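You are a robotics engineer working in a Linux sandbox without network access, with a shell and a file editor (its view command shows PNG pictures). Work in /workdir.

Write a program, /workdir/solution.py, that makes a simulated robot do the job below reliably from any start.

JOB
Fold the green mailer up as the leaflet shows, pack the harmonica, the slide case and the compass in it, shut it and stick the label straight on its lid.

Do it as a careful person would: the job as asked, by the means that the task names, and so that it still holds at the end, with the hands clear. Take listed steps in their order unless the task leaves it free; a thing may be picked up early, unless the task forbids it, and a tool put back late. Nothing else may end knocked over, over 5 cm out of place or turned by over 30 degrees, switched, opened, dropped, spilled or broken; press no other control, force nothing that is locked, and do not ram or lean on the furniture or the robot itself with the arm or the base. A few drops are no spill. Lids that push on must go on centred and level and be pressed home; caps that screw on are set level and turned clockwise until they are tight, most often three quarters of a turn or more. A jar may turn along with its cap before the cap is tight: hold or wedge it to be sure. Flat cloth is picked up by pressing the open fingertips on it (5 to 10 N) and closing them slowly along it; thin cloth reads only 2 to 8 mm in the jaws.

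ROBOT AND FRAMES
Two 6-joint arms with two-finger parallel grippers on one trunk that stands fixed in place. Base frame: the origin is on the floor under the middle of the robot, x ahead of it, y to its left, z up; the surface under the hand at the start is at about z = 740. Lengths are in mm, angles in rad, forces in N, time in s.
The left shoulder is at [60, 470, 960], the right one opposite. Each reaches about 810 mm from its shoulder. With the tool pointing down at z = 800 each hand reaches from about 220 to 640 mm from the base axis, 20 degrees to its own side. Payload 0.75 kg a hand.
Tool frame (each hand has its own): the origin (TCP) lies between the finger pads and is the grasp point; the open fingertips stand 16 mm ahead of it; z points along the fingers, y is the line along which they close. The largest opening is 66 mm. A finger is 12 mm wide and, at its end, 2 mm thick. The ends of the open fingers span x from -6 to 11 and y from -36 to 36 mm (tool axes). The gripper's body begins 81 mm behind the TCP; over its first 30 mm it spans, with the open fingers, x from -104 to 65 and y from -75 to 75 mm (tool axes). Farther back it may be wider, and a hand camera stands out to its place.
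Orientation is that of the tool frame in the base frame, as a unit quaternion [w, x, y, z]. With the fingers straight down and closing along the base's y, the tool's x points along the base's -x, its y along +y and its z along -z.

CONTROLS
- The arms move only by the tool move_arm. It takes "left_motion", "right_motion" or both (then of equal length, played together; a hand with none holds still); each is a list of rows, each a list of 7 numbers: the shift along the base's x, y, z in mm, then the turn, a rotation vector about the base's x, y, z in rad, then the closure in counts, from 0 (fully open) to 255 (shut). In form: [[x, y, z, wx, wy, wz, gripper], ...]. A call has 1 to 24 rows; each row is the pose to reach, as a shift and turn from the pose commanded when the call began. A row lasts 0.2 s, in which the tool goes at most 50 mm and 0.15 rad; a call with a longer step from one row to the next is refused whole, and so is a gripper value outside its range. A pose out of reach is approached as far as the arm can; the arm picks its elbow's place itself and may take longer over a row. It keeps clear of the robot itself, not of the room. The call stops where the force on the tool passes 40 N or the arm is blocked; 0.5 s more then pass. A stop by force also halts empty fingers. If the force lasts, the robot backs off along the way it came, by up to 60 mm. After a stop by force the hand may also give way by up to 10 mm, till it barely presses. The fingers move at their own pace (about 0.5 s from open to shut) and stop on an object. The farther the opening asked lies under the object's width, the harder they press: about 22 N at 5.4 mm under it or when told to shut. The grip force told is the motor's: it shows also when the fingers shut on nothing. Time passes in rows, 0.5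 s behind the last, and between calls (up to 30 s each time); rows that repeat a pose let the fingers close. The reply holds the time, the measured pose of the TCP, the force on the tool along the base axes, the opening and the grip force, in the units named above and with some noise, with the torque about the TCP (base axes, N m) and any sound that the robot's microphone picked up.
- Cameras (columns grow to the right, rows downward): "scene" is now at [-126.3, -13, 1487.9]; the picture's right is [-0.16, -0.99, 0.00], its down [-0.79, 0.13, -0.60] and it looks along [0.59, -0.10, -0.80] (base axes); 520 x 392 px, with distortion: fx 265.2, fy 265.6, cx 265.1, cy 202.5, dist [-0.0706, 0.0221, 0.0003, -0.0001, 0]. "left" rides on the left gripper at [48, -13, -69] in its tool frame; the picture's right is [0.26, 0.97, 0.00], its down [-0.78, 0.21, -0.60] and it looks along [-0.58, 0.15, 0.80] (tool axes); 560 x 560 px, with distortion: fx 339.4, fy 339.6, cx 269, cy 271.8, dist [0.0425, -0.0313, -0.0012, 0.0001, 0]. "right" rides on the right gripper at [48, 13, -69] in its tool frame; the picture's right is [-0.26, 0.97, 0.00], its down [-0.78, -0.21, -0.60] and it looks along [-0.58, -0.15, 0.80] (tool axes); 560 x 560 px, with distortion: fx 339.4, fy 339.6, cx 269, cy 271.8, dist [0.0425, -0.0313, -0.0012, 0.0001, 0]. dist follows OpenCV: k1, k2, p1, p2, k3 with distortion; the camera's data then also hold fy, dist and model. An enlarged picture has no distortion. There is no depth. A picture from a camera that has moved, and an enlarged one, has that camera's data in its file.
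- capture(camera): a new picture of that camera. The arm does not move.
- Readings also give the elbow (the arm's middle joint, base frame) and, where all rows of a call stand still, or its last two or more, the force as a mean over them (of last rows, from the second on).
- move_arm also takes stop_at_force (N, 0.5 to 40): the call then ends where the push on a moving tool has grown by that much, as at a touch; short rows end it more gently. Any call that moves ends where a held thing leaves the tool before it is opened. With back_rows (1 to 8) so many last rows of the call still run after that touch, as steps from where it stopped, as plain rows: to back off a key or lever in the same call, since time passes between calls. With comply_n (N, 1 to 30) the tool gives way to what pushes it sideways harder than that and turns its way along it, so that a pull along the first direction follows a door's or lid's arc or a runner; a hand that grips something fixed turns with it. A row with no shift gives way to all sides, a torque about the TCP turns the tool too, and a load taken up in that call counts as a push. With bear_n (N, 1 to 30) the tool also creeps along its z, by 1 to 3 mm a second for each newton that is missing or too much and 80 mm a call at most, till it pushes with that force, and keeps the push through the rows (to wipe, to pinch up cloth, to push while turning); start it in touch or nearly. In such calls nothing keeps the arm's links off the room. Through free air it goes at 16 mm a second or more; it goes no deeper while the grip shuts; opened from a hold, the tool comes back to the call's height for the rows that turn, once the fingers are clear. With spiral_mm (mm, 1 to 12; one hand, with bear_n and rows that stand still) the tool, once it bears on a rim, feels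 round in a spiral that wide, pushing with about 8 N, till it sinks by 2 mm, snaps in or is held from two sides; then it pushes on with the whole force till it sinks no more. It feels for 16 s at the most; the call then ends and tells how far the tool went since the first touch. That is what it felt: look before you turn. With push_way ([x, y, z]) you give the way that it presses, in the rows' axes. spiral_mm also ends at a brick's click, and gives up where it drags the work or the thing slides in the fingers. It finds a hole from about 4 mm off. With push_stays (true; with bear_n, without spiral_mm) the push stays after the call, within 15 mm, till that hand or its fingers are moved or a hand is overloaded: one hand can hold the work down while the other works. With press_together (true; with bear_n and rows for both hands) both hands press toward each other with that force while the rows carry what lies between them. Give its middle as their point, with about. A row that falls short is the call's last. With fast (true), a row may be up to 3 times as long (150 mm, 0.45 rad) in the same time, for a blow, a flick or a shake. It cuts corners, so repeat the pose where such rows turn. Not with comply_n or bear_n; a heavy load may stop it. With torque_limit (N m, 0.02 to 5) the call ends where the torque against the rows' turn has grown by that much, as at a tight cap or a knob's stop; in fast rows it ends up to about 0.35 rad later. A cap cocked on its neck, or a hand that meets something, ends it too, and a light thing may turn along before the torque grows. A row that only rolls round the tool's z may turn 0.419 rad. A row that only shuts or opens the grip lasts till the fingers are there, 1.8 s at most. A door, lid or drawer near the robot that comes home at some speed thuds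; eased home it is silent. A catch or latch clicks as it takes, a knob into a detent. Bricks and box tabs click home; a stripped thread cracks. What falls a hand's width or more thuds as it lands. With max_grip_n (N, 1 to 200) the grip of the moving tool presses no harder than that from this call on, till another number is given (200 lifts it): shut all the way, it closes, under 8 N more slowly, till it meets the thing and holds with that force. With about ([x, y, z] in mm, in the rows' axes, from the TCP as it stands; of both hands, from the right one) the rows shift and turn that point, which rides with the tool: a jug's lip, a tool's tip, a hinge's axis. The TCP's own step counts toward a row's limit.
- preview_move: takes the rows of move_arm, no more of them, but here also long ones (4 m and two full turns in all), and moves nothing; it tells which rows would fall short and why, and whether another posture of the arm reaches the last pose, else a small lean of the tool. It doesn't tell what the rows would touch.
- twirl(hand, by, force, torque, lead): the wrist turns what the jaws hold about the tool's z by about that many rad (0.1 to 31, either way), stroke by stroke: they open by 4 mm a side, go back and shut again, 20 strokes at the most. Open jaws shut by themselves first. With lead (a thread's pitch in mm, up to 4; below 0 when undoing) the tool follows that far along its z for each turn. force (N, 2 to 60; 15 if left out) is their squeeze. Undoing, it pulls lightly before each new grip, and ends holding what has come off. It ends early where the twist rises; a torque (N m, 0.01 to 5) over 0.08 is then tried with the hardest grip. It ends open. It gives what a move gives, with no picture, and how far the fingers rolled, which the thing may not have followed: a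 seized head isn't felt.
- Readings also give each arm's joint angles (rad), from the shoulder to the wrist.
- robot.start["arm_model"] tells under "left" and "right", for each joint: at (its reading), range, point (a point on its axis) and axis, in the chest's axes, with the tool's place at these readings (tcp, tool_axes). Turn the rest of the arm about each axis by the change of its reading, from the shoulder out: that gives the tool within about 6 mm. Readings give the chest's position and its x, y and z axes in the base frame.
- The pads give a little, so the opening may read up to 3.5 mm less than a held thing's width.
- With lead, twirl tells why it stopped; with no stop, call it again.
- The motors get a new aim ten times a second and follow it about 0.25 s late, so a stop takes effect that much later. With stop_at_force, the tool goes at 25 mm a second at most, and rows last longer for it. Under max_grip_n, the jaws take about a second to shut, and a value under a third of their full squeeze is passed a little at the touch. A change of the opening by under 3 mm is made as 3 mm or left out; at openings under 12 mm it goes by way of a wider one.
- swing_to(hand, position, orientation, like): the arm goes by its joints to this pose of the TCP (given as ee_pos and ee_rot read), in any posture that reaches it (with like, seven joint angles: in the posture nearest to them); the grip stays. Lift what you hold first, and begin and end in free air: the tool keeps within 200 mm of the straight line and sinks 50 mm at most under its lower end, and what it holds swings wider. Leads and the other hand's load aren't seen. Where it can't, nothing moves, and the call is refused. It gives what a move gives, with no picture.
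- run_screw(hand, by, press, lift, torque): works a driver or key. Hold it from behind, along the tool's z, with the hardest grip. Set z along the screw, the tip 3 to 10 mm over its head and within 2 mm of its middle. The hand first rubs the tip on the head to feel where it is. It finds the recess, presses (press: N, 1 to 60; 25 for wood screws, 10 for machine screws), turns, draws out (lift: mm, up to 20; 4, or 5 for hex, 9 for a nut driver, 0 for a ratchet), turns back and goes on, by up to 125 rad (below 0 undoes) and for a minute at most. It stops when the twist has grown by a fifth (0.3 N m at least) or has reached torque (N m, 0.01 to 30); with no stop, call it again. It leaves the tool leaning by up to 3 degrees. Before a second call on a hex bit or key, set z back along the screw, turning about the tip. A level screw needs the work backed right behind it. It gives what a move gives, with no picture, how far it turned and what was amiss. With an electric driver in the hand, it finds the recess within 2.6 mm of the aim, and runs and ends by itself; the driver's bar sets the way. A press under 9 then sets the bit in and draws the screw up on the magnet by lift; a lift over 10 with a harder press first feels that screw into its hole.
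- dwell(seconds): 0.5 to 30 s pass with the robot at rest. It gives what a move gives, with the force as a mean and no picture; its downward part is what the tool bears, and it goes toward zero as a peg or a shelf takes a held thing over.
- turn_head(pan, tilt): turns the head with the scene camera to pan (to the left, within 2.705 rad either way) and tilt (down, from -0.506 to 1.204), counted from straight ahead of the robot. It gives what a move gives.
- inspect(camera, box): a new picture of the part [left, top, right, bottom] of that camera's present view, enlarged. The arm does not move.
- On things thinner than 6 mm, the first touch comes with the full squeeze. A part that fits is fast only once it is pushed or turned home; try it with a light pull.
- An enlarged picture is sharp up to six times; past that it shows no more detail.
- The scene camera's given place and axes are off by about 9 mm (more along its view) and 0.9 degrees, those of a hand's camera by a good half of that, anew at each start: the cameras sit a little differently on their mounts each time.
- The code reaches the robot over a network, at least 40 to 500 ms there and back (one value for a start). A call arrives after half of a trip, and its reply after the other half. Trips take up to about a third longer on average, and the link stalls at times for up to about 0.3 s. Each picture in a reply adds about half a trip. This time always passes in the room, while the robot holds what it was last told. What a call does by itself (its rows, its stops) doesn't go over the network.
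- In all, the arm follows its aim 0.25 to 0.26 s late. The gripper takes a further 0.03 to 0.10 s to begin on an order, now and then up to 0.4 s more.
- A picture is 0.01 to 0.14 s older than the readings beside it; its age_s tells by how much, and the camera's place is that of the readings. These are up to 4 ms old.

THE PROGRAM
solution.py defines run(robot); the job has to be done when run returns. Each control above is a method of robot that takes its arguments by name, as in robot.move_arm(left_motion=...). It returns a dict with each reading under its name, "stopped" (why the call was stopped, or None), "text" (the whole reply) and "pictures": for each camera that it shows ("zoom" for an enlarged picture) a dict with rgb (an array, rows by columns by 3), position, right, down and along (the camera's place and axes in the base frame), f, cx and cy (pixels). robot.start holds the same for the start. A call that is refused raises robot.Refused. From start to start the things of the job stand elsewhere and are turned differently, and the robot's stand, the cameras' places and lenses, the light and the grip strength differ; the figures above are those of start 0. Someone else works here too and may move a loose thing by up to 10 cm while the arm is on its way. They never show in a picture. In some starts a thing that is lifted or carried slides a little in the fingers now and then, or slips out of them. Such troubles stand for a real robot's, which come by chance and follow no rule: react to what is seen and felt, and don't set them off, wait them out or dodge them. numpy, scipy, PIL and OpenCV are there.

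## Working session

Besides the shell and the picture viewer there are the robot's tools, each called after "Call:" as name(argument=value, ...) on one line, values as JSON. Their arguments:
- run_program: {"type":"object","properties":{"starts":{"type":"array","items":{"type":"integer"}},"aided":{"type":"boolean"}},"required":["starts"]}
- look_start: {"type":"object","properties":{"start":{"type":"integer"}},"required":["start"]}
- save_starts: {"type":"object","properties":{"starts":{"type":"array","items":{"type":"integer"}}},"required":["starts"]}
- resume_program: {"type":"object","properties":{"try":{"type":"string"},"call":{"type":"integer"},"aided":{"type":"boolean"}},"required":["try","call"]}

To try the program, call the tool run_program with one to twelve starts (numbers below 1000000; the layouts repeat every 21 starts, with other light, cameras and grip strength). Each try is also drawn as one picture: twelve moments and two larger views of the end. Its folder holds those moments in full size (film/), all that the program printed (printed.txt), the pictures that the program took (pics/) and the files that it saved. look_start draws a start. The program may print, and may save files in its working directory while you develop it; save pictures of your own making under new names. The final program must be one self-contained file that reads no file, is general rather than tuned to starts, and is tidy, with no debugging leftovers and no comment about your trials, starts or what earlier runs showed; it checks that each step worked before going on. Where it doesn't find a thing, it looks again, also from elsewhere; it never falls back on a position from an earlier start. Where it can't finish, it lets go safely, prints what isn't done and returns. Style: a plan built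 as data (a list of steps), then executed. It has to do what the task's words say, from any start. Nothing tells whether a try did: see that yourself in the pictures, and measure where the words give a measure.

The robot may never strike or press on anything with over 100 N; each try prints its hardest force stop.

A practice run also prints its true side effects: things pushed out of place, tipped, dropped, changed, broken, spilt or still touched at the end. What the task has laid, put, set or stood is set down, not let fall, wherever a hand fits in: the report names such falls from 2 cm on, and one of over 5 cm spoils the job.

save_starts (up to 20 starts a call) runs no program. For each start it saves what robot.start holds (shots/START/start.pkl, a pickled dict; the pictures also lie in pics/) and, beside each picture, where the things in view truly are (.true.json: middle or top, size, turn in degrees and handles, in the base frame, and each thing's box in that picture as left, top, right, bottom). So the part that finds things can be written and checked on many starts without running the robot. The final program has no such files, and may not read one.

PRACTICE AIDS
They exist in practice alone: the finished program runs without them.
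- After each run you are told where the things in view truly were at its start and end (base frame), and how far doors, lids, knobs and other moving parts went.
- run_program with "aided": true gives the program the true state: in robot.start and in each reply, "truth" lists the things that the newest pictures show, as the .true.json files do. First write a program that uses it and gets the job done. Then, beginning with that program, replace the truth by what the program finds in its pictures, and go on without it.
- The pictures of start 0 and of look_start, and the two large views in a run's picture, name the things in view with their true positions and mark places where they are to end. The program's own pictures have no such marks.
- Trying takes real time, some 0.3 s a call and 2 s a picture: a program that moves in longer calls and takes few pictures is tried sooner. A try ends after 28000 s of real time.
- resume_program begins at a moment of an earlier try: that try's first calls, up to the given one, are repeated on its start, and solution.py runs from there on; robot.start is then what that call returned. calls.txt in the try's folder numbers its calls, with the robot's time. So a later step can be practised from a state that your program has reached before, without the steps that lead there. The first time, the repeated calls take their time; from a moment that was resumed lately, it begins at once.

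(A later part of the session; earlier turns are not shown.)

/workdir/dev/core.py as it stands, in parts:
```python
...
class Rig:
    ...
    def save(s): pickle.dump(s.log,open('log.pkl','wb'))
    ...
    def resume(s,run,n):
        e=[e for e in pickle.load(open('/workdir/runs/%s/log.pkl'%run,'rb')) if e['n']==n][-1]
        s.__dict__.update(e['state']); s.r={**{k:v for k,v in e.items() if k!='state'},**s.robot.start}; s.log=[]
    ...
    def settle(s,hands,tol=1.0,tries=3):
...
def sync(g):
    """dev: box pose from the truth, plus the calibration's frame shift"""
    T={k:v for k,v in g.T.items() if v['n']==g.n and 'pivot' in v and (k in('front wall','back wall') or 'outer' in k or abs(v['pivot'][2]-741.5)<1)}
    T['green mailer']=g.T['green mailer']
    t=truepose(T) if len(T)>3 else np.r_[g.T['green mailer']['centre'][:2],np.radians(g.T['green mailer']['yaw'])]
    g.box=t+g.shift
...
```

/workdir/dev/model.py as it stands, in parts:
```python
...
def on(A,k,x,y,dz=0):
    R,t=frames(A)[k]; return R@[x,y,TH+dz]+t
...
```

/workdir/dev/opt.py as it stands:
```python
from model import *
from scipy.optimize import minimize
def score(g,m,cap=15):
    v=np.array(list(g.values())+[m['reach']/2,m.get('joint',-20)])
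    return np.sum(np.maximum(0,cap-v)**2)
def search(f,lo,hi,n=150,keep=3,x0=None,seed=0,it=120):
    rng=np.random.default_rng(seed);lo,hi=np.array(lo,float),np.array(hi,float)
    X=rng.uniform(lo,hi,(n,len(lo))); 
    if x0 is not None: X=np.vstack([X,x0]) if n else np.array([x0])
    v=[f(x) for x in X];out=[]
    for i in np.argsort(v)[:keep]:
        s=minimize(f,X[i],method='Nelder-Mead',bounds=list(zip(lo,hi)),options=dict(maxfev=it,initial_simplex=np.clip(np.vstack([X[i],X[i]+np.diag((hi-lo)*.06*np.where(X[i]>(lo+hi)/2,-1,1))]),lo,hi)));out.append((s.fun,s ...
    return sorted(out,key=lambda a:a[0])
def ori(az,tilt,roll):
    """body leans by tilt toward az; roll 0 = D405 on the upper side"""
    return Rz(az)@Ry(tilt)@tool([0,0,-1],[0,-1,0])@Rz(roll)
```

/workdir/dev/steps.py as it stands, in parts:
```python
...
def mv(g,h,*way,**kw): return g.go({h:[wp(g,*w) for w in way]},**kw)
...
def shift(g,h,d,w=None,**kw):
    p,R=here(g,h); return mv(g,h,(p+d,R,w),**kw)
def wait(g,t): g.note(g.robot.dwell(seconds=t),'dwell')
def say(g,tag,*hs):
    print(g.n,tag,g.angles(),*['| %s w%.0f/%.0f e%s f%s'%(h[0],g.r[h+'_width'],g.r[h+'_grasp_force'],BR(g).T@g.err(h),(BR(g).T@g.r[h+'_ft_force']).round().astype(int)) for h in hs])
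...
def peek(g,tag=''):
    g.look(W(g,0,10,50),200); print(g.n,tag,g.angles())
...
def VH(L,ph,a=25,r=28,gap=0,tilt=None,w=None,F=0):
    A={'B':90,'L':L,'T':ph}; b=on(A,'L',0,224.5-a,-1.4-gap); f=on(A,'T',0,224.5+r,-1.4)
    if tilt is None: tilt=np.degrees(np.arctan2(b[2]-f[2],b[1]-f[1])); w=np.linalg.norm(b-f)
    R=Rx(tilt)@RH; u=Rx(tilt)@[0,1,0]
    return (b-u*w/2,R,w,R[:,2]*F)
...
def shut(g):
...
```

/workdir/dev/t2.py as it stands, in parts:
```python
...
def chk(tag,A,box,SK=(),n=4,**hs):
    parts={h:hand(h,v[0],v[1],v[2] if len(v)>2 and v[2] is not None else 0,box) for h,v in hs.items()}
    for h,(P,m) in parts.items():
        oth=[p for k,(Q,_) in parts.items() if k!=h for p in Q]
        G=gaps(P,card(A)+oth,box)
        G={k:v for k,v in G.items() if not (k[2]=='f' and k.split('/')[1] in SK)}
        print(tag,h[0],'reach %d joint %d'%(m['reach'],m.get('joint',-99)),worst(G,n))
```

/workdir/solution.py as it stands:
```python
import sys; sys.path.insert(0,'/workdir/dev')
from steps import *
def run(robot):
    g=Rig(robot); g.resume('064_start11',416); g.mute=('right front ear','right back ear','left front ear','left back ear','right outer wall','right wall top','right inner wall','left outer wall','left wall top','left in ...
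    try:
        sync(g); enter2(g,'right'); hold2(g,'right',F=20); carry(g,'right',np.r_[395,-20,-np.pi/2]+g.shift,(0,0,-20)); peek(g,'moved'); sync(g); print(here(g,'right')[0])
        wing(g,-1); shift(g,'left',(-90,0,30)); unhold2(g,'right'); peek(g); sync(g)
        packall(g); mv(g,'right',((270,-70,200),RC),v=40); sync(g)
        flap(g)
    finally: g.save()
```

```bash
cd /workdir; cat dev/model.py dev/blank.py dev/dry.py dev/t2.py dev/lg.py
```

```text
from geo import *
import cv2
from scipy.spatial import ConvexHull
TH=1.4
def mir(p,s): return [(s*x,y) for x,y in p]
PANELS={'base':(None,None,None,[(-98,-56.5),(98,-56.5),(98,56.5),(-98,56.5)]),
 'F':('base',(0,-56.5),(0,-1),[(-96,-56.5),(96,-56.5),(96,-115.3),(-96,-115.3)]),
 'B':('base',(0,56.5),(0,1),[(-96,56.5),(96,56.5),(96,115),(-96,115)]),
 'L':('B',(0,115),(0,1),[(-88,115),(88,115),(88,224.5),(-88,224.5)]),
 'T':('L',(0,224.5),(0,1),[(83,224.5),(83,254),(76,271),(59,278),(-59,278),(-76,271),(-83,254),(-83,224.5)])}
for c,s in (('r',1),('l',-1)):
    ear=[(95,60.5),(148,61),(148,97.8),(122.5,111.8),(95,113.8)]
    PANELS[c+'fe']=('F',(s*95,0),(s,0),[(s*x,-y) for x,y in ear]); PANELS[c+'be']=('B',(s*95,0),(s,0),mir(ear,s))
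    PANELS[c+'o']=('base',(s*98.2,0),(s,0),mir([(98.2,-58),(156.2,-58),(156.2,58),(98.2,58)],s))
    PANELS[c+'t']=(c+'o',(s*156.2,0),(s,0),mir([(156.2,-54),(163,-54),(163,54),(156.2,54)],s))
    PANELS[c+'i']=(c+'t',(s*163,0),(s,0),mir([(163,-54),(220.5,-51),(220.5,51),(163,54)],s))
    PANELS[c+'w']=('L',(s*87,0),(s,0),mir([(87,118),(96,118.5),(105,123.5),(115,133.5),(126,147.5),(137,164),(137,201.5),(87,219)],s))
def frames(A):
    T={'base':(np.eye(3),np.zeros(3))}
    for k,(par,pt,out,_) in PANELS.items():
        if par is None: continue
        a=A.get(k,A.get(k[1:],0) if k[0] in 'rl' else 0)
        r=rv(np.cross([*out,0],[0,0,1])*np.radians(a)); c=np.array([*pt,TH]); R,t=T[par]
        T[k]=(R@r,R@(c-r@c)+t)
    return T
def on(A,k,x,y,dz=0):
    R,t=frames(A)[k]; return R@[x,y,TH+dz]+t
class Hull:
    def __init__(s,V,step=7):
        s.V=np.array(V,float); h=ConvexHull(s.V); s.eq=np.unique(h.equations.round(5),axis=0)
        s.faces=[];E=set()
        for e in s.eq:
            i=np.nonzero(abs(s.V@e[:3]+e[3])<.05)[0]; c=s.V[i].mean(0); u=unit(s.V[i[0]]-c); v=np.cross(e[:3],u)
            i=i[np.argsort(np.arctan2((s.V[i]-c)@v,(s.V[i]-c)@u))]; s.faces.append(i)
            E|={tuple(sorted((a,b))) for a,b in zip(i,np.roll(i,1))}
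        s.P=np.vstack([np.linspace(s.V[a],s.V[b],int(np.linalg.norm(s.V[a]-s.V[b])/step)+2) for a,b in E])
        s.c=s.V.mean(0); s.r=np.linalg.norm(s.V-s.c,axis=1).max()
    def d(s,X): return (X@s.eq[:,:3].T+s.eq[:,3]).max(1)
def boxv(x,y,z): return [(a,b,c) for a in x for b in y for c in z]
def octa(c,r): return [np.array(c)+r*np.array(v) for v in boxv((-1,1),(-.5,.5),(-.5,.5))+boxv((-.5,.5),(-1,1),(-.5,.5))+boxv((-.5,.5),(-.5,.5),(-1,1))]
PH={k:Hull([(x,y,z) for x,y in v[3] for z in (0,2*TH)]) for k,v in PANELS.items()}
def finger(s): return Hull(boxv((-3.5,8.5),(0,2*s),(16,))+boxv((-28,28),(8*s,26*s),(-54,))+boxv((-20,20),(8*s,26*s),(-81,)),5)
PARTS={'f+':finger(1),'f-':finger(-1),'rail':Hull(boxv((-22,20),(-75,75),(-105,-81))),'body':Hull(boxv((-28,28),(-35,35),(-225,-105)),12),
 'd405':Hull(boxv((-125,-68),(-21,21),(-142,-92))),'brk':Hull(boxv((-68,-25),(-15,15),(-135,-110))),'cam':Hull(octa((0,0,0),15)),'arm':Hull(boxv((-28,28),(-30,30),(0,300)),15)}
TIP=np.array([2.5,0,16.])
def toW(box): return rv([0,0,box[2]]),np.array([box[0],box[1],740.])
BOX=(365,0,-np.pi/2)
def hand(h,p,R,w,box=BOX):
    """p: tip centre in the box frame, w: opening. returns parts and the arm's margins"""
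    o=np.asarray(p,float)-R@TIP; out=[]
    for k,H in PARTS.items():
        if k=='arm': continue
        d={'f+':[0,w/2,0],'f-':[0,-w/2,0],'cam':[49,-13 if h=='left' else 13,-78]}.get(k,[0,0,0])
        out.append((h[0]+':'+k,H,R,o+R@d))
    Rb,tb=toW(box); q,d=ik(h,Rb@o+tb,Rb@R); m={'reach':595-d}
    if q is not None:
        q=q[0]; m['joint']=np.degrees(np.minimum(q-LO,HI-q).min()); m['q']=np.degrees(q)
        _,_,P,_=fk(h,q,True); wr=Rb.T@(P[4]-tb); el=Rb.T@(P[2]-tb)
        out.append((h[0]+':arm',PARTS['arm'],tool(el-wr,np.cross(el-wr,[0,0,1])),wr))
    return out,m
def card(A): return [(k,PH[k],R,t) for k,(R,t) in frames(A).items()]
def dist(a,b,cut=40):
    _,H,R,t=a;_,G,S,u=b
    if np.linalg.norm(R@H.c+t-S@G.c-u)>H.r+G.r+cut: return cut
    return min(cut,G.d((H.P@R.T+t-u)@S).min(),H.d((G.P@S.T+u-t)@R).min())
def gaps(parts,others=(),box=BOX,skip=(),cut=40):
    out={}; Rb,tb=toW(box)
    for a in parts:
        X=a[1].P@a[2].T+a[3]; Xw=X@Rb.T+tb
        if a[0][2]!='f': out[a[0]+'/table']=X[:,2].min()
        out[a[0]+'/robot']=np.maximum(Xw[:,0]-180,Xw[:,2]-885).min()
        for b in others:
            k=a[0]+'/'+b[0]
            if not any(s in k for s in skip): out[k]=dist(a,b,cut)
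    return out
def worst(g,n=3): return ' '.join('%s=%d'%(k,g[k]) for k in sorted(g,key=g.get)[:n] if g[k]<40)
def render(objs,az=-90,el=45,size=(400,330),scale=.85,centre=(0,20,60),title=''):
    a,e=np.radians([az,el]); v=np.array([np.cos(a)*np.cos(e),np.sin(a)*np.cos(e),np.sin(e)]); r=np.array([-np.sin(a),np.cos(a),0]); u=np.cross(v,r)
    W,Hh=size; im=np.full((Hh,W,3),235,np.uint8); Z=np.full((Hh,W),-1e9); gx,gy=np.meshgrid(np.arange(W),np.arange(Hh))
    for name,H,R,t in objs:
        V=H.V@R.T+t-centre; S=np.c_[W/2+V@r*scale,Hh/2-V@u*scale]
        col=np.array((70,170,60) if ':' not in name else (200,120,90) if name[0]=='l' else (90,110,210))
        for f,eq in zip(H.faces,H.eq):
            n=R@eq[:3]
            if n@v<1e-3: continue
            m=np.zeros((Hh,W),np.uint8); cv2.fillConvexPoly(m,np.int32(S[f].round()),1); cv2.polylines(m,[np.int32(S[f].round())],True,2)
            z=(n@V[f[0]]-(n@r)*(gx-W/2)/scale-(n@u)*(Hh/2-gy)/scale)/(n@v); z=np.clip(z,(V[f]@v).min(),(V[f]@v).max())
            k=(m>0)&(z>Z); Z[k]=z[k]; im[k]=col*(.55+.45*abs(n@unit([.3,-.5,.8]))); im[k&(m==2)]=col*.35
    cv2.putText(im,title,(3,12),0,.4,(0,0,0),1); return im
def grid(ims,cols,out='/workdir/pics/a.png'):
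    ims=ims+[ims[0]*0]*(-len(ims)%cols);cv2.imwrite(out,np.vstack([np.hstack(ims[i:i+cols]) for i in range(0,len(ims),cols)]))
def ln(az,tilt,yaxis):
    a,t,y=np.radians([az,tilt,yaxis])
    return tool(-np.array([np.cos(a)*np.sin(t),np.sin(a)*np.sin(t),np.cos(t)]),[np.cos(y),np.sin(y),0])
from geo import *
import cv2
from scipy.ndimage import map_coordinates
from scipy.optimize import least_squares
HALF=[(0,-104.5),(6,-106),(10,-110.5),(11,-115.3),(96,-115.3),(96,-113.8),(122.5,-111.8),(148,-97.8),(148,-63.5),(145,-60.5),(130,-60.5),None,(150,-58),(158,-58),(158,-54),(220.5,-51),(220.5,51),(158,54),(158,58),(150,58),None,(145,60.5),(148,63.5),(148,97.8),(122.5,111.8),(104,113.2),None,(105,123.5),(115,133.5),(126,147.5),(137,164),(137,201.5),(89,218),(88.5,225.5),(83,226),(83,254),(81,263.5),(76,271),(68.5,276),(59,278),(0,278)]
def samples(step=4.,half=HALF):
    P=[];N=[]
    for sg in (1,-1):
        for a,b in zip(half[:-1],half[1:]):
            if a is None or b is None: continue
            a=np.array(a,float);b=np.array(b,float);L=np.linalg.norm(b-a)
            if L<6: continue
            t=(b-a)/L;n=np.array([t[1],-t[0]]);k=max(1,int((L-3)/step))
            for s in (np.arange(k)+.5)/k*(L-3)+1.5:
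                P.append((a+t*s)*[sg,1]);N.append(n*[sg,1])
    return np.array(P),np.array(N)
POLY=np.array([p for p in HALF if p]+[(-p[0],p[1]) for p in HALF[::-1] if p],float)
PS,NS=samples()
def greenness(rgb):
    f=rgb.astype(np.float32); return f[...,1]-(f[...,0]+f[...,2])/2
def greenmask(rgb):
    f=cv2.GaussianBlur(rgb.astype(np.float32),(0,0),1.0)
    return (f[...,1]-(f[...,0]+f[...,2])/2)/(f.mean(-1)+8)>0.24
def moved(p,d,about):
    """camera turned by d[:3] about a point and shifted by d[3:]"""
    r=rv(d[:3]);R=r@camR(p);q=dict(p);q['position']=r@(np.asarray(p['position'])-about)+about+d[3:]
    q['right'],q['down'],q['along']=R.T;return q
def B2W(pose,xy,z=742.8):
    c,s=np.cos(pose[2]),np.sin(pose[2])
    return np.stack([pose[0]+c*xy[...,0]-s*xy[...,1],pose[1]+s*xy[...,0]+c*xy[...,1],np.full(xy.shape[:-1],z)],-1)
def edges(p,X,X2,G,V,rad):
    u=project(p,X);t=project(p,X2)-u;t/=np.linalg.norm(t,axis=1)[:,None]
    front=((X-p['position'])@camR(p))[:,2]>20
    H,W=G.shape
    return u,t,front&(u[:,0]>3)&(u[:,0]<W-4)&(u[:,1]>3)&(u[:,1]<H-4)
def fitcam(p,pose,rads=(60,40,25,12,6,3,3),prior=(0.08,15)):
    X=B2W(pose,PS);Tn=B2W(pose,PS+np.c_[-NS[:,1],NS[:,0]]*.5);Xo=B2W(pose,PS+NS*.5)
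    G=cv2.GaussianBlur(greenness(p['rgb']),(0,0),0.7);V=cv2.GaussianBlur(p['rgb'].astype(np.float32).mean(-1),(0,0),1)
    m=greenmask(p['rgb']); lev=np.median(G[m]); vg=np.median(V[m])
    dark=cv2.morphologyEx(((V<0.75*vg)&~m).astype(np.uint8),cv2.MORPH_OPEN,np.ones((11,11)));dark=cv2.dilate(dark,np.ones((11,11))).astype(np.float32)
    d=np.zeros(6);c0=np.asarray(p['position'],float);q=p
    for rad in rads:
        u,t,ok=edges(q,X,Tn,G,V,rad); n=np.c_[t[:,1],-t[:,0]]; n*=np.sign(((project(q,Xo)-u)*n).sum(1))[:,None]
        s=np.arange(-rad-2,rad+2.01,.5);pts=u[:,None]+s[None,:,None]*n[:,None]
        g=map_coordinates(G,[pts[...,1],pts[...,0]],order=1,mode='nearest');dk=map_coordinates(dark,[pts[...,1],pts[...,0]],order=0,cval=1)
        gr=(g[:,:-4]-g[:,4:])*(dk[:,2:-2]==0);k=np.argmax(gr*(1-.3*np.abs(s[2:-2])/rad),1);i=np.arange(len(k));k=np.clip(k,1,gr.shape[1]-2)
        a,b,c=gr[i,k-1],gr[i,k],gr[i,k+1];off=s[2:-2][k]+.5*np.clip(.5*(a-c)/np.minimum(a-2*b+c,-1e-6),-1,1)
        ok&=b>0.2*lev;tgt=u+off[:,None]*n
        if ok.sum()<12: return None
        sc=max(.5,rad/8)
        def f(d):
            r=((project(moved(p,d,c0),X[ok])-tgt[ok])*n[ok]).sum(1)/sc
            return np.r_[np.sign(r)*np.sqrt(np.log1p(r*r)),d[:3]/prior[0],d[3:]/prior[1]]
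        sol=least_squares(f,d,x_scale=[.01]*3+[2]*3);d=sol.x;q=moved(p,d,c0)
    res=((project(q,X)-tgt)*n).sum(1)
    cov=np.linalg.inv(sol.jac.T@sol.jac)
    return dict(cam=q,d=d,ok=ok,res=res,X=X,tgt=tgt,n=n,cov=cov)
def draw(p,pose):
    im=p['rgb'][...,::-1].copy()
    X=B2W(pose,PS);ok=((X-p['position'])@camR(p))[:,2]>20
    for u in project(p,X[ok]):
        if abs(u).max()<2000: cv2.circle(im,(int(u[0]*4),int(u[1]*4)),4,(0,0,255),-1,cv2.LINE_AA,2)
    return im
def truepose(T):
    ref={'front wall':(0,-56.5),'back wall':(0,56.5),'left outer wall':(-98.2,0),'right outer wall':(98.2,0),'left wall top':(-156.2,0),'right wall top':(156.2,0),'left inner wall':(-163,0),'right inner wall':(163,0),'left front ear':(-95,-86.5),'right front ear':(95,-86.5),'left back ear':(-95,86.5),'right back ear':(95,86.5)}
    A=np.array([v for k,v in ref.items() if k in T]);Bv=np.array([T[k]['pivot'][:2] for k in ref if k in T])
    t=T['green mailer']
    return least_squares(lambda x:(B2W(x,A)[:,:2]-Bv).ravel(),[*t['centre'][:2],np.radians(t['yaw'])]).x
"""dry run of solution.py against a perfect robot: reach, joint ends, keep-out"""
import sys,runpy,pickle,traceback; sys.path.insert(0,'/workdir/dev')
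import core,steps,model
from core import *
class Fake:
    class Refused(Exception): pass
    def __init__(s): s.start=pickle.load(open('/workdir/shots/11/start.pkl','rb')); s.start={k:v for k,v in s.start.items() if k not in('truth',)}; s.q=None
    def bind(s,g):
        s.g=g; s.q={h:g.qd[h].copy() for h in HANDS}; s.p={h:g.cmd[h] for h in HANDS}; s.w={h:66. for h in HANDS}; s.worst={}
    def check(s,h,q):
        m=np.degrees(np.minimum(q-LO,HI-q)); p,R=fk(h,q+s.g.off[h]); ko=99;tb=99
        for k,H in model.PARTS.items():
            if k in('arm','f+','f-'): continue
            X=(H.V+([49,-13*SIDE[h],-78] if k=='cam' else 0))@R.T+p; ko=min(ko,np.maximum(X[:,0]-180,X[:,2]-885).min()); tb=min(tb,X[:,2].min()-740)
        d=ik(h,*fk(h,q))[1]
        for name,v,lim in (('joint%d'%(m.argmin()+1),m.min(),5),('reach',595-d,8),('keepout',ko,4),('table',tb,5)):
            if v<lim:
                fr=[f for f in traceback.extract_stack() if f.filename.endswith(('steps.py','solution.py')) and f.name not in('mv','fly','shift','hold','unhold','park')][-1]
                k='%s:%d %s %s'%(fr.name,fr.lineno,h,name); s.worst[k]=min(v,s.worst.get(k,99))
    def reply(s):
        r={'text':'','stopped':None,'pictures':{}}
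        for h in HANDS:
            p,R=fk(h,s.q[h]); r.update({h+'_ee_pos':p,h+'_ee_rot':R2q(R),h+'_joint angles':np.insert(s.q[h],2,0),h+'_width':s.w[h],h+'_grasp_force':0,h+'_ft_force':np.zeros(3)})
        return r
    def move_arm(s,**a):
        for h in HANDS:
            p0,R0=s.p[h]
            for row in a.get(h+'_motion',[]):
                s.p[h]=(p0+row[:3],rv(row[3:6])@R0); q=ik1(h,*s.p[h],s.q[h])
                if abs(q-s.q[h]).max()>1: print('JUMP',h,np.degrees(s.q[h]),np.degrees(q))
                s.q[h]=q; s.check(h,q); s.w[h]=66*(1-row[6]/255)
        return s.reply()
    def swing_to(s,hand,position,orientation,like):
        s.p[hand]=(np.array(position),q2R(orientation)); s.q[hand]=ik1(hand,*s.p[hand],np.delete(like,2)); s.check(hand,s.q[hand]); return s.reply()
    def dwell(s,seconds): return s.reply()
f=Fake()
for name in('resume','restore'):
    def wrap(fn):
        def w(s,*a): fn(s,*a); f.bind(s); s.r.update(f.reply())
        return w
    setattr(Rig,name,wrap(getattr(Rig,name)))
Rig.save=Rig.look=Rig.cap=Rig.zoom=Rig.settle=lambda *a,**k:None
steps.ang=lambda *a:50
steps.sync=steps.say=steps.see=steps.peek=lambda *a,**k:None
try: runpy.run_path('/workdir/solution.py')['run'](f)
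except Exception: print(''.join(traceback.format_exc().splitlines(True)[-14:]))
for k,v in f.worst.items(): print(k,int(v))
print('dry done')
import sys; sys.path.insert(0,'/workdir/dev')
from steps import *
import model
from model import hand,gaps,card,worst
def chk(tag,A,box,SK=(),n=4,**hs):
    parts={h:hand(h,v[0],v[1],v[2] if len(v)>2 and v[2] is not None else 0,box) for h,v in hs.items()}
    for h,(P,m) in parts.items():
        oth=[p for k,(Q,_) in parts.items() if k!=h for p in Q]
        G=gaps(P,card(A)+oth,box)
        G={k:v for k,v in G.items() if not (k[2]=='f' and k.split('/')[1] in SK)}
        print(tag,h[0],'reach %d joint %d'%(m['reach'],m.get('joint',-99)),worst(G,n))
"""lg.py run a b [hand]: log of calls"""
import sys; sys.path.insert(0,'/workdir/dev')
from steps import *
run,a,b=sys.argv[1],int(sys.argv[2]),int(sys.argv[3]); hs=sys.argv[4:] or ['right']
for e in pickle.load(open('/workdir/runs/%s/log.pkl'%run,'rb')):
    if a<=e['n']<=b and e['tag'] in('move','dwell'):
        g=Rig.__new__(Rig); g.__dict__.update(e['state']); g.r=e
        print(e['n'],'%.0f'%e['time'],*['| %s goal%s e%s f%s w%.0f/%.0f rot%s'%(h[0],B(g,g.goal[h][0]).round(),BR(g).T@g.err(h),(BR(g).T@g.r[h+'_ft_force']).round().astype(int),e[h+'_width'],e[h+'_grasp_force'],np.degrees(BR(g).T@logR(g.tip(h)[1]@g.goal[h][1].T))) for h in hs])
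```

```bash
cd /workdir; sed -i 's/np.r_\[395,-20/np.r_[378,-85/' solution.py; python dev/dry.py
```

```text
[-0. -6.  4.]
harmonica [210.9   2.7  17. ] 5.0 0
slide case [381.9 -10.1  16. ] 6.0 0
compass [295.9  26.8  16. ] -18.0 0
hold2:384 right keepout 0
carry:244 right keepout 0
flap:394 right reach 0
flap:396 right keepout -4
flap:397 right keepout -3
dry done
```

```bash
cd /workdir; sed -i 's/np.r_\[378,-85/np.r_[382,-95/; s/flap(g)$/flap(g,102)/' solution.py; python dev/dry.py
```

```text
[-0. -6.  4.]
harmonica [200.9  -1.3  17. ] 5.0 0
slide case [371.9 -14.1  16. ] 6.0 0
compass [285.9  22.8  16. ] -18.0 0
hold2:384 right keepout 0
carry:244 right keepout 0
flap:394 right reach 3
flap:396 right keepout -1
flap:397 right keepout 0
dry done
```

Call:
resume_program(try="064_start11", call=416, aided=true)

```text
start 11: the program ran to its end; ended at 1351 s after 107 calls; force stops 0; side effects: none; picture: runs/065_start11/film.png
truly, at the start (base frame, mm): green mailer middle [356.0, -4.0, 741.0], turned -90.0 degrees; harmonica middle [379.0, -297.0, 757.0], turned 5.0 degrees; green mailer inside top [360.0, -4.0, 743.0], turned -90.0 degrees; slide case middle [365.0, -468.0, 756.0], turned 6.0 degrees; compass middle [402.0, -382.0, 756.0], turned -18.0 degrees; label middle [367.0, 372.0, 815.0], turned -97.0 degrees; green mailer front wall middle [271.0, -4.0, 741.0], turned to 0.0 degrees (shut 90.0, open 0.0); green mailer left front ear middle [272.0, 116.0, 741.0], turned to -0.0 degrees (shut 90.0, open 0.0); green mailer left outer wall middle [357.0, 123.0, 741.0], turned to -0.0 degrees (shut 90.0, open 0.0); green mailer right front ear middle [271.0, -123.0, 741.0], turned to -0.0 degrees (shut 90.0, open 0.0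); green mailer back wall middle [442.0, -5.0, 741.0], turned to -0.0 degrees (shut 90.0, open 0.0); green mailer right outer wall middle [355.0, -132.0, 741.0], turned to -0.0 degrees (shut 90.0, open 0.0); green mailer left wall top middle [357.0, 156.0, 741.0], turned to 0.0 degrees (shut 90.0, open 0.0); green mailer left back ear middle [441.0, 115.0, 741.0], turned to 0.0 degrees (shut 90.0, open 0.0); green mailer right wall top middle [355.0, -164.0, 741.0], turned to 0.0 degrees (shut 90.0, open 0.0); green mailer left inner wall middle [357.0, 187.0, 741.0], turned to 0.0 degrees (shut 90.0, open 0.0)
truly, at the end (base frame, mm): green mailer middle [379.0, -89.0, 741.0], turned -85.0 degrees; harmonica middle [411.0, -90.0, 752.0], turned 95.0 degrees; green mailer inside top [383.0, -88.0, 743.0], turned -85.0 degrees; slide case middle [361.0, -60.0, 751.0], turned -85.0 degrees; compass middle [367.0, -124.0, 751.0], turned -85.0 degrees; label middle [367.0, 372.0, 815.0], turned -97.0 degrees; green mailer tuck flap middle [411.0, -86.0, 923.0], turned to 56.9 degrees (shut 90.0, open 0.0); green mailer lid middle [434.0, -84.0, 854.0], turned to 1.1 degrees (shut 90.0, open 0.0); green mailer left lid wing middle [405.0, 0.0, 855.0], turned to 91.8 degrees (shut 90.0, open 0.0); green mailer right lid wing middle [420.0, -172.0, 855.0], turned to 90.3 degrees (shut 90.0, open 0.0); green mailer left wall top middle [371.0, 6.0, 799.0], turned to 94.3 degrees (shut 90.0, open 0.0); green mailer right wall top middle [388.0, -184.0, 800.0], turned to 79.8 degrees (shut 90.0, open 0.0); green mailer front wall middle [323.0, -94.0, 770.0], turned to 89.5 degrees (shut 90.0, open 0.0); green mailer back wall middle [435.0, -84.0, 771.0], turned to 90.3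 degrees (shut 90.0, open 0.0); green mailer right inner wall middle [387.0, -180.0, 772.0], turned to 99.3 degrees (shut 90.0, open 0.0); green mailer left inner wall middle [371.0, 2.0, 771.0], turned to 85.0 degrees (shut 90.0, open 0.0)
truly, parts that move: green mailer front wall turns from 90 (shut) to 0 (open) degrees: 0 at the start, 0 to 89.5 on the way, 89.5 at the end; green mailer left front ear turns from 90 (shut) to 0 (open) degrees: -0 at the start, -0 to 89.5 on the way, 89.5 at the end; green mailer left outer wall turns from 90 (shut) to 0 (open) degrees: -0 at the start, -0 to 89.6 on the way, 89.5 at the end; green mailer right front ear turns from 90 (shut) to 0 (open) degrees: -0 at the start, -0 to 89.5 on the way, 89.5 at the end; green mailer back wall turns from 90 (shut) to 0 (open) degrees: -0 at the start, -0 to 91.3 on the way, 90.3 at the end; green mailer right outer wall turns from 90 (shut) to 0 (open) degrees: -0 at the start, -0 to 89.6 on the way, 89.6 at the end; green mailer left wall top turns from 90 (shut) to 0 (open) degrees: 0 at the start, 0 to 94.5 on the way, 94.3 at the end; green mailer left back ear turns from 90 (shut) to 0 (open) degrees: 0 at the start, 0 to 89.5 on the way, 89.5 at the end
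421 moved box 374,-87,741,-88/0 
[8.1 2.2 4. ]
425 wing box 377,-88,742,-84/0 lw=38
425  box 377,-88,742,-84/0 lw=38 | l w0/2 e[-0.7 -0.1 -3. ] f[ 1  7 -4]
427 wing box 377,-88,741,-84/0 lw=100
427  box 377,-88,741,-84/0 lw=100 | l w0/1 e[-0.6 -3.  -4. ] f[ 1  2 -3]
429 wing box 377,-88,741,-84/0 lw=151 L=-3
429  box 377,-88,741,-84/0 lw=151 L=-3 | l w0/2 e[-2.   4.6  1.7] f[-7 -4  2]
432 wing done box 377,-88,741,-84/0 lw=92
435  box 377,-89,741,-84/0 lw=92 rw=90
445 pick box 377,-89,741,-84/0 lw=92 rw=90 | r w26/12 e[-0.1  3.1  2.2] f[ 1 -1  1]
453  box 377,-89,741,-84/0 
454 down box 377,-89,741,-84/0  | r w26/11 e[-1.1  1.2  1.7] f[ 6 -4  2]
458  box 377,-89,741,-84/0 lw=92 rw=90
harmonica [ 2.5 34.4 12. ] 96.0 0
469 pick box 377,-89,741,-84/0 lw=92 | r w53/12 e[-0.6 -1.9  1.1] f[0 0 0]
476  box 377,-89,741,-84/0 lw=92
477 down box 377,-89,741,-84/0 lw=92 | r w53/13 e[-0.8  0.7  0.8] f[ 6 -6  2]
481  box 377,-89,741,-84/0 lw=92 rw=90
slide case [-31.4 -11.4  11. ] -84.0 0
492 pick box 377,-89,741,-84/0 lw=92 rw=90 | r w48/12 e[-1.7  3.4  3. ] f[-1 -2  0]
497  box 377,-89,741,-84/0 rw=90
498 down box 377,-89,741,-84/0 rw=90 | r w48/12 e[0.1 1.1 1.8] f[ 5 -4  4]
502  box 377,-89,741,-84/0 lw=92 rw=90
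compass [ 32.8 -12.   11. ] -85.0 0
510 over box 377,-89,741,-84/0 lw=92 rw=90
511 pinch box 376,-89,741,-84/0 lw=92 rw=90 | r w2/22 e[ 0.7  0.3 -6.7] f[-4  4  7]
514 flap box 378,-89,741,-85/0 lw=92 L=6 rw=90 tuck flap=23
514  box 378,-89,741,-85/0 lw=92 L=6 rw=90 tuck flap=23 | r w2/23 e[ 0.8 -5.  -5.3] f[-6  4  3]
516 flap box 380,-89,741,-85/0 lw=92 L=7 rw=90 tuck flap=59
516  box 380,-89,741,-85/0 lw=92 L=7 rw=90 tuck flap=59 | r w2/22 e[ 0.4 -2.9 -3.2] f[-3  0  7]
518 flap box 380,-89,741,-85/0 lw=92 L=6 rw=90 tuck flap=96
518  box 380,-89,741,-85/0 lw=92 L=6 rw=90 tuck flap=96 | r w2/22 e[ 0.4 -1.5  0.4] f[ 3 -3 10]
523 flap done box 379,-89,741,-85/0 lw=92 rw=90 tuck flap=57
```

View /workdir/runs/065_start11/film.png

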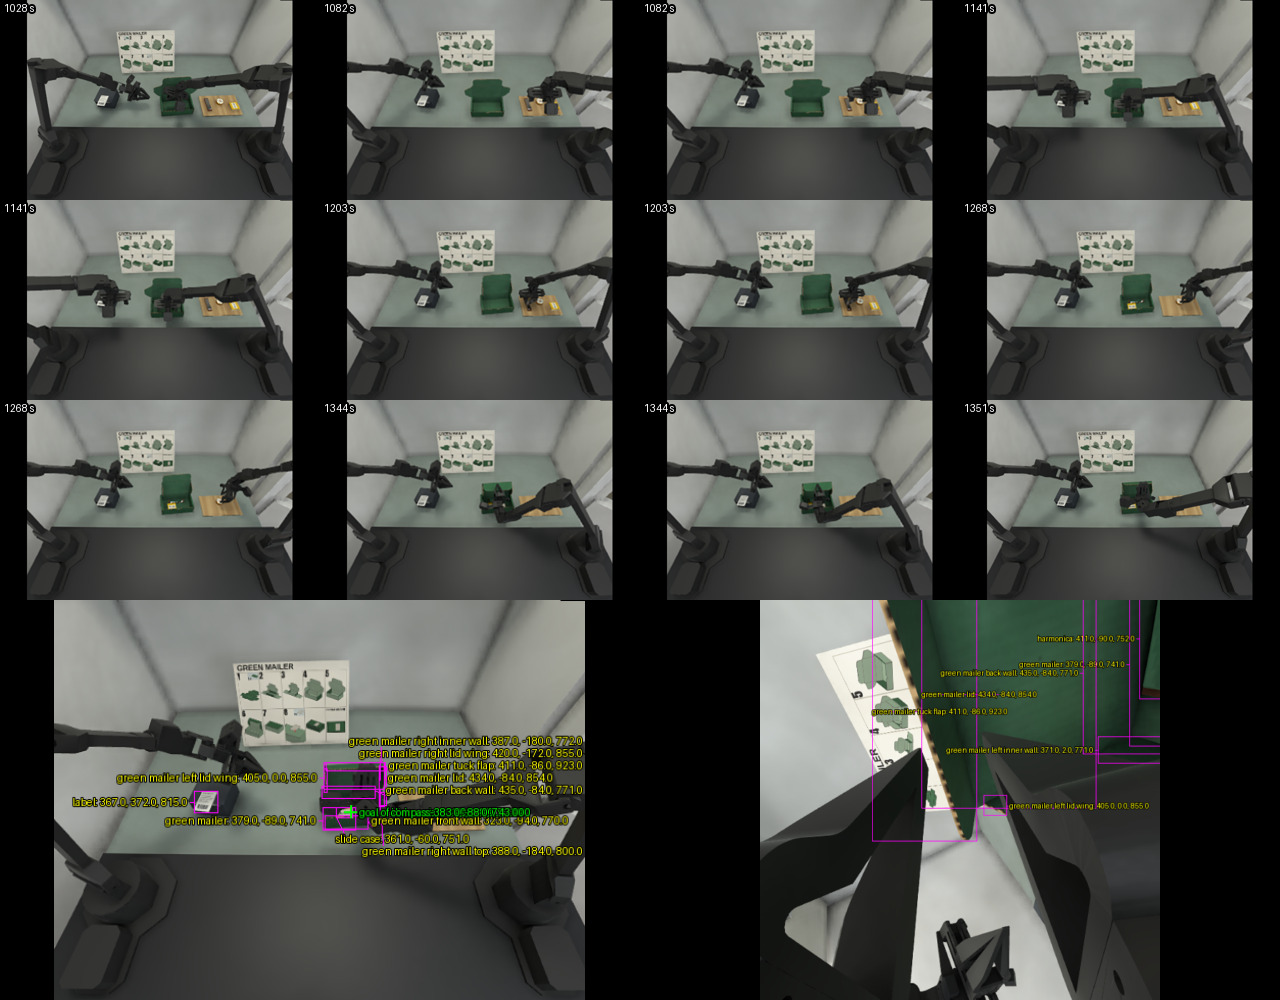

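```bash
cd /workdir
cat > solution.py <<'E'
import sys; sys.path.insert(0,'/workdir/dev')
from steps import *
def run(robot):
    g=Rig(robot); g.resume('065_start11',523); g.mute=('right front ear','right back ear','left front ear','left back ear','right outer wall','right wall top','right inner wall','left outer wall','left wall top','left inner wall','front wall','back wall')
    try:
        sync(g); shut(g)
    finally: g.save()
E
python dev/dry.py; tail -3 runs/065_start11/calls.txt
cat > dev/t1.py <<'E'
from t2 import *
box=(379,-89,np.radians(-85))
b={'F':90,'B':90,'fe':90,'be':90,'o':90,'t':90,'i':90,'w':91}
for L,ph,kw in ((0,57,dict(gap=6,tilt=0,w=66)),(20,57,dict(tilt=0,w=66)),(40,57,dict(tilt=0,w=66)),(44,62,dict(r=36)),(46,80,dict(r=32)),(48,100,dict(r=30)),(50,115,{}),(60,115,{}),(70,112,{}),(73,105,dict(tilt=35,w=55)),(76,100,dict(tilt=10,w=66)),(90,90,dict(tilt=10,w=66))):
    p,R,w,_=VH(L,ph,**kw); A={**b,'L':L,'T':ph}
    print(L,ph,p.round(),'tilt',round(np.degrees(np.arctan2(R[1,2],-R[2,2]))),'w',round(w),'tip',on(A,'T',0,278).round(),end=' '); chk('',A,box,(),4,right=(p,R,w))
E
cd dev; python t1.py
```

```text
dry done
521 1348.7 s move_arm
522 1350.2 s move_arm
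523 1350.5 s inspect
0 57 [  0.  31. 144.] tilt 0 w 66 tip [  0.  12. 199.]  r reach 55 joint 33 r:f-/L=5 r:f-/T=7 r:f+/T=12 r:cam/T=18
20 57 [  0.  -4. 140.] tilt 0 w 66 tip [  0. -33. 175.]  r reach 80 joint 38 r:f-/L=0 r:f+/T=5 r:f-/T=10
40 57 [  0. -30. 126.] tilt 0 w 66 tip [  0. -67. 137.]  r reach 101 joint 40 r:f+/T=-1 r:f-/L=0 r:f-/T=15 r:f+/L=36
44 62 [  0. -28. 126.] tilt -9 w 54 tip [  0. -71. 124.]  r reach 78 joint 35 r:f+/T=0 r:f-/L=0 r:f-/T=15 r:f+/L=24
46 80 [  0. -26. 119.] tilt 2 w 46 tip [  0. -66. 105.]  r reach 104 joint 40 r:f+/T=0 r:f-/L=0 r:f-/T=14 r:f+/L=20
48 100 [  0. -24. 113.] tilt 14 w 38 tip [  0. -53.  88.]  r reach 134 joint 44 r:f-/L=0 r:f+/T=0 r:f-/T=11 r:f+/L=17
50 115 [  0. -22. 109.] tilt 22 w 31 tip [  0. -41.  79.]  r reach 153 joint 45 r:f-/L=0 r:f+/T=0 r:f-/T=10 r:f+/L=15
60 115 [  0. -29.  95.] tilt 32 w 31 tip [  0. -43.  61.]  r reach 180 joint 45 r:f+/T=0 r:f-/L=0 r:f-/T=10 r:f+/L=15
70 112 [  0. -35.  80.] tilt 40 w 32 tip [  0. -45.  44.]  r reach 198 joint 43 r:f-/L=0 r:f+/T=0 r:f+/F=7 r:f-/T=11
73 105 [  0. -46.  70.] tilt 35 w 55 tip [  0. -50.  38.]  r reach 196 joint 43 r:f-/L=0 r:f+/F=11 r:f-/T=12 r:f+/T=18
76 100 [  0. -58.  76.] tilt 10 w 66 tip [  0. -53.  33.]  r reach 152 joint 42 r:f-/L=0 r:f-/T=20 r:f+/F=28 r:f-/F=29
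90 90 [  0. -60.  56.] tilt 10 w 66 tip [  0. -53.   6.]  r reach 157 joint 40 r:f-/L=0 r:f-/T=21 r:f-/F=25 r:f+/F=35
```

Call:
resume_program(try="065_start11", call=523, aided=true)

```text
start 11: the program ran to its end; ended at 1405 s after 19 calls; force stops 0; side effects: none; picture: runs/066_start11/film.png
truly, at the start (base frame, mm): green mailer middle [356.0, -4.0, 741.0], turned -90.0 degrees; harmonica middle [379.0, -297.0, 757.0], turned 5.0 degrees; green mailer inside top [360.0, -4.0, 743.0], turned -90.0 degrees; slide case middle [365.0, -468.0, 756.0], turned 6.0 degrees; compass middle [402.0, -382.0, 756.0], turned -18.0 degrees; label middle [367.0, 372.0, 815.0], turned -97.0 degrees; green mailer front wall middle [271.0, -4.0, 741.0], turned to 0.0 degrees (shut 90.0, open 0.0); green mailer left front ear middle [272.0, 116.0, 741.0], turned to -0.0 degrees (shut 90.0, open 0.0); green mailer left outer wall middle [357.0, 123.0, 741.0], turned to -0.0 degrees (shut 90.0, open 0.0); green mailer right front ear middle [271.0, -123.0, 741.0], turned to -0.0 degrees (shut 90.0, open 0.0); green mailer back wall middle [442.0, -5.0, 741.0], turned to -0.0 degrees (shut 90.0, open 0.0); green mailer right outer wall middle [355.0, -132.0, 741.0], turned to -0.0 degrees (shut 90.0, open 0.0); green mailer left wall top middle [357.0, 156.0, 741.0], turned to 0.0 degrees (shut 90.0, open 0.0); green mailer left back ear middle [441.0, 115.0, 741.0], turned to 0.0 degrees (shut 90.0, open 0.0); green mailer right wall top middle [355.0, -164.0, 741.0], turned to 0.0 degrees (shut 90.0, open 0.0); green mailer left inner wall middle [357.0, 187.0, 741.0], turned to 0.0 degrees (shut 90.0, open 0.0)
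truly, at the end (base frame, mm): green mailer middle [304.0, -98.0, 741.0], turned -85.0 degrees; harmonica middle [339.0, -101.0, 752.0], turned 94.0 degrees; green mailer inside top [308.0, -98.0, 743.0], turned -85.0 degrees; slide case middle [287.0, -69.0, 751.0], turned -85.0 degrees; compass middle [293.0, -137.0, 751.0], turned -84.0 degrees; label middle [367.0, 372.0, 815.0], turned -97.0 degrees; green mailer tuck flap middle [303.0, -98.0, 911.0], turned to 56.9 degrees (shut 90.0, open 0.0); green mailer lid middle [343.0, -95.0, 852.0], turned to 15.6 degrees (shut 90.0, open 0.0); green mailer left lid wing middle [315.0, -11.0, 847.0], turned to 91.7 degrees (shut 90.0, open 0.0); green mailer right lid wing middle [330.0, -183.0, 847.0], turned to 90.2 degrees (shut 90.0, open 0.0); green mailer back wall middle [360.0, -94.0, 771.0], turned to 91.3 degrees (shut 90.0, open 0.0); green mailer left wall top middle [296.0, -3.0, 799.0], turned to 94.2 degrees (shut 90.0, open 0.0); green mailer front wall middle [248.0, -103.0, 770.0], turned to 89.5 degrees (shut 90.0, open 0.0); green mailer right wall top middle [312.0, -193.0, 800.0], turned to 79.9 degrees (shut 90.0, open 0.0); green mailer left inner wall middle [296.0, -7.0, 771.0], turned to 85.1 degrees (shut 90.0, open 0.0); green mailer left outer wall middle [296.0, 0.0, 771.0], turned to 89.5 degrees (shut 90.0, open 0.0)
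truly, parts that move: green mailer front wall turns from 90 (shut) to 0 (open) degrees: 0 at the start, 0 to 89.5 on the way, 89.5 at the end; green mailer left front ear turns from 90 (shut) to 0 (open) degrees: -0 at the start, -0 to 89.5 on the way, 89.5 at the end; green mailer left outer wall turns from 90 (shut) to 0 (open) degrees: -0 at the start, -0 to 89.6 on the way, 89.5 at the end; green mailer right front ear turns from 90 (shut) to 0 (open) degrees: -0 at the start, -0 to -0 on the way, -0 at the end; green mailer back wall turns from 90 (shut) to 0 (open) degrees: -0 at the start, -0 to 91.3 on the way, 91.3 at the end; green mailer right outer wall turns from 90 (shut) to 0 (open) degrees: -0 at the start, -0 to 89.6 on the way, 89.6 at the end; green mailer left wall top turns from 90 (shut) to 0 (open) degrees: 0 at the start, 0 to 94.3 on the way, 94.2 at the end; green mailer left back ear turns from 90 (shut) to 0 (open) degrees: 0 at the start, 0 to 0 on the way, 0 at the end
527 40 box 333,-92,741,-85/0 lw=92 L=4 rw=90 tuck flap=57
527  box 333,-92,741,-85/0 lw=92 L=4 rw=90 tuck flap=57 | r w66/1 e[1.  1.4 1.2] f[-6  7  0]
529 80 box 321,-93,741,-85/0 lw=92 rw=90 tuck flap=56
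529  box 321,-93,741,-85/0 lw=92 rw=90 tuck flap=56 | r w45/0 e[ 1.   0.4 -1.8] f[-6  6 -1]
531 115 box 319,-93,741,-85/0 lw=92 L=9 rw=90 tuck flap=64
531  box 319,-93,741,-85/0 lw=92 L=9 rw=90 tuck flap=64 | r w31/0 e[ 2.1  0.5 -1.4] f[-6  4  0]
533 in box 328,-91,741,-86/0 lw=92 L=33 rw=90 tuck flap=70
533  box 328,-91,741,-86/0 lw=92 L=33 rw=90 tuck flap=70 | r w34/11 e[-1.9  3.   7.4] f[ 0 -2 14]
535 76 box 318,-92,741,-85/0 lw=92 L=26 rw=90 tuck flap=59
535  box 318,-92,741,-85/0 lw=92 L=26 rw=90 tuck flap=59 | r w64/4 e[-2.2  6.5  6.4] f[ 5 -1  6]
537 shut box 318,-92,741,-85/0 lw=92 L=25 rw=90 tuck flap=74
537  box 318,-92,741,-85/0 lw=92 L=25 rw=90 tuck flap=74 | r w66/8 e[-3.9 13.2 17.3] f[-5  5 22]
540 free box 304,-98,741,-85/0 lw=92 L=16 rw=90 tuck flap=57
542  box 304,-98,741,-85/0 lw=92 L=16 rw=90 tuck flap=57
```

```bash
cd /workdir; cat >> dev/steps.py <<'E'
def shut(g):
    h='right'
    def G(L,ph,D,**kw): return (*VH(L,ph,**kw)[:3],-Z*D)
    p,R,*_=G(0,60,0,a=-45,gap=3,tilt=0,w=38)
    mv(g,h,(p+[0,-60,30],R,38),(p+Z*20,R,38),v=30); mv(g,h,(p,R),v=15); g.settle([h])
    mv(g,h,G(2,60,2,a=-20,gap=3,tilt=0,w=38),G(5,60,5,a=0,gap=3,tilt=0,w=42),v=6); peek(g,'level'); say(g,'',h)
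    mv(g,h,G(10,60,8,a=20,gap=2,tilt=0,w=42),v=6); peek(g,'down'); say(g,'',h)
    mv(g,h,G(13,118,9,a=22,r=34),v=3); peek(g,'grip'); say(g,'',h)
    for Ls in ((20,28),(36,44),(52,60),(68,)):
        mv(g,h,*[G(L,118,np.interp(L,(13,50),(9,5)),a=22,r=34) for L in Ls],v=6,w=.06); peek(g,str(Ls[-1])); say(g,'',h)
    mv(g,h,G(71,105,4,tilt=35,w=55,a=22),G(74,100,4,tilt=10,w=66,a=22),v=5); peek(g,'74'); say(g,'',h)
    mv(g,h,G(90,90,4,tilt=10,w=66,a=22),G(90,90,12,tilt=10,w=66,a=22),v=4); peek(g,'shut'); say(g,'',h); wait(g,15)
    shift(g,h,Z*70,v=10); peek(g,'free'); wait(g,10); peek(g)
E
python dev/dry.py
```

```text
dry done
```

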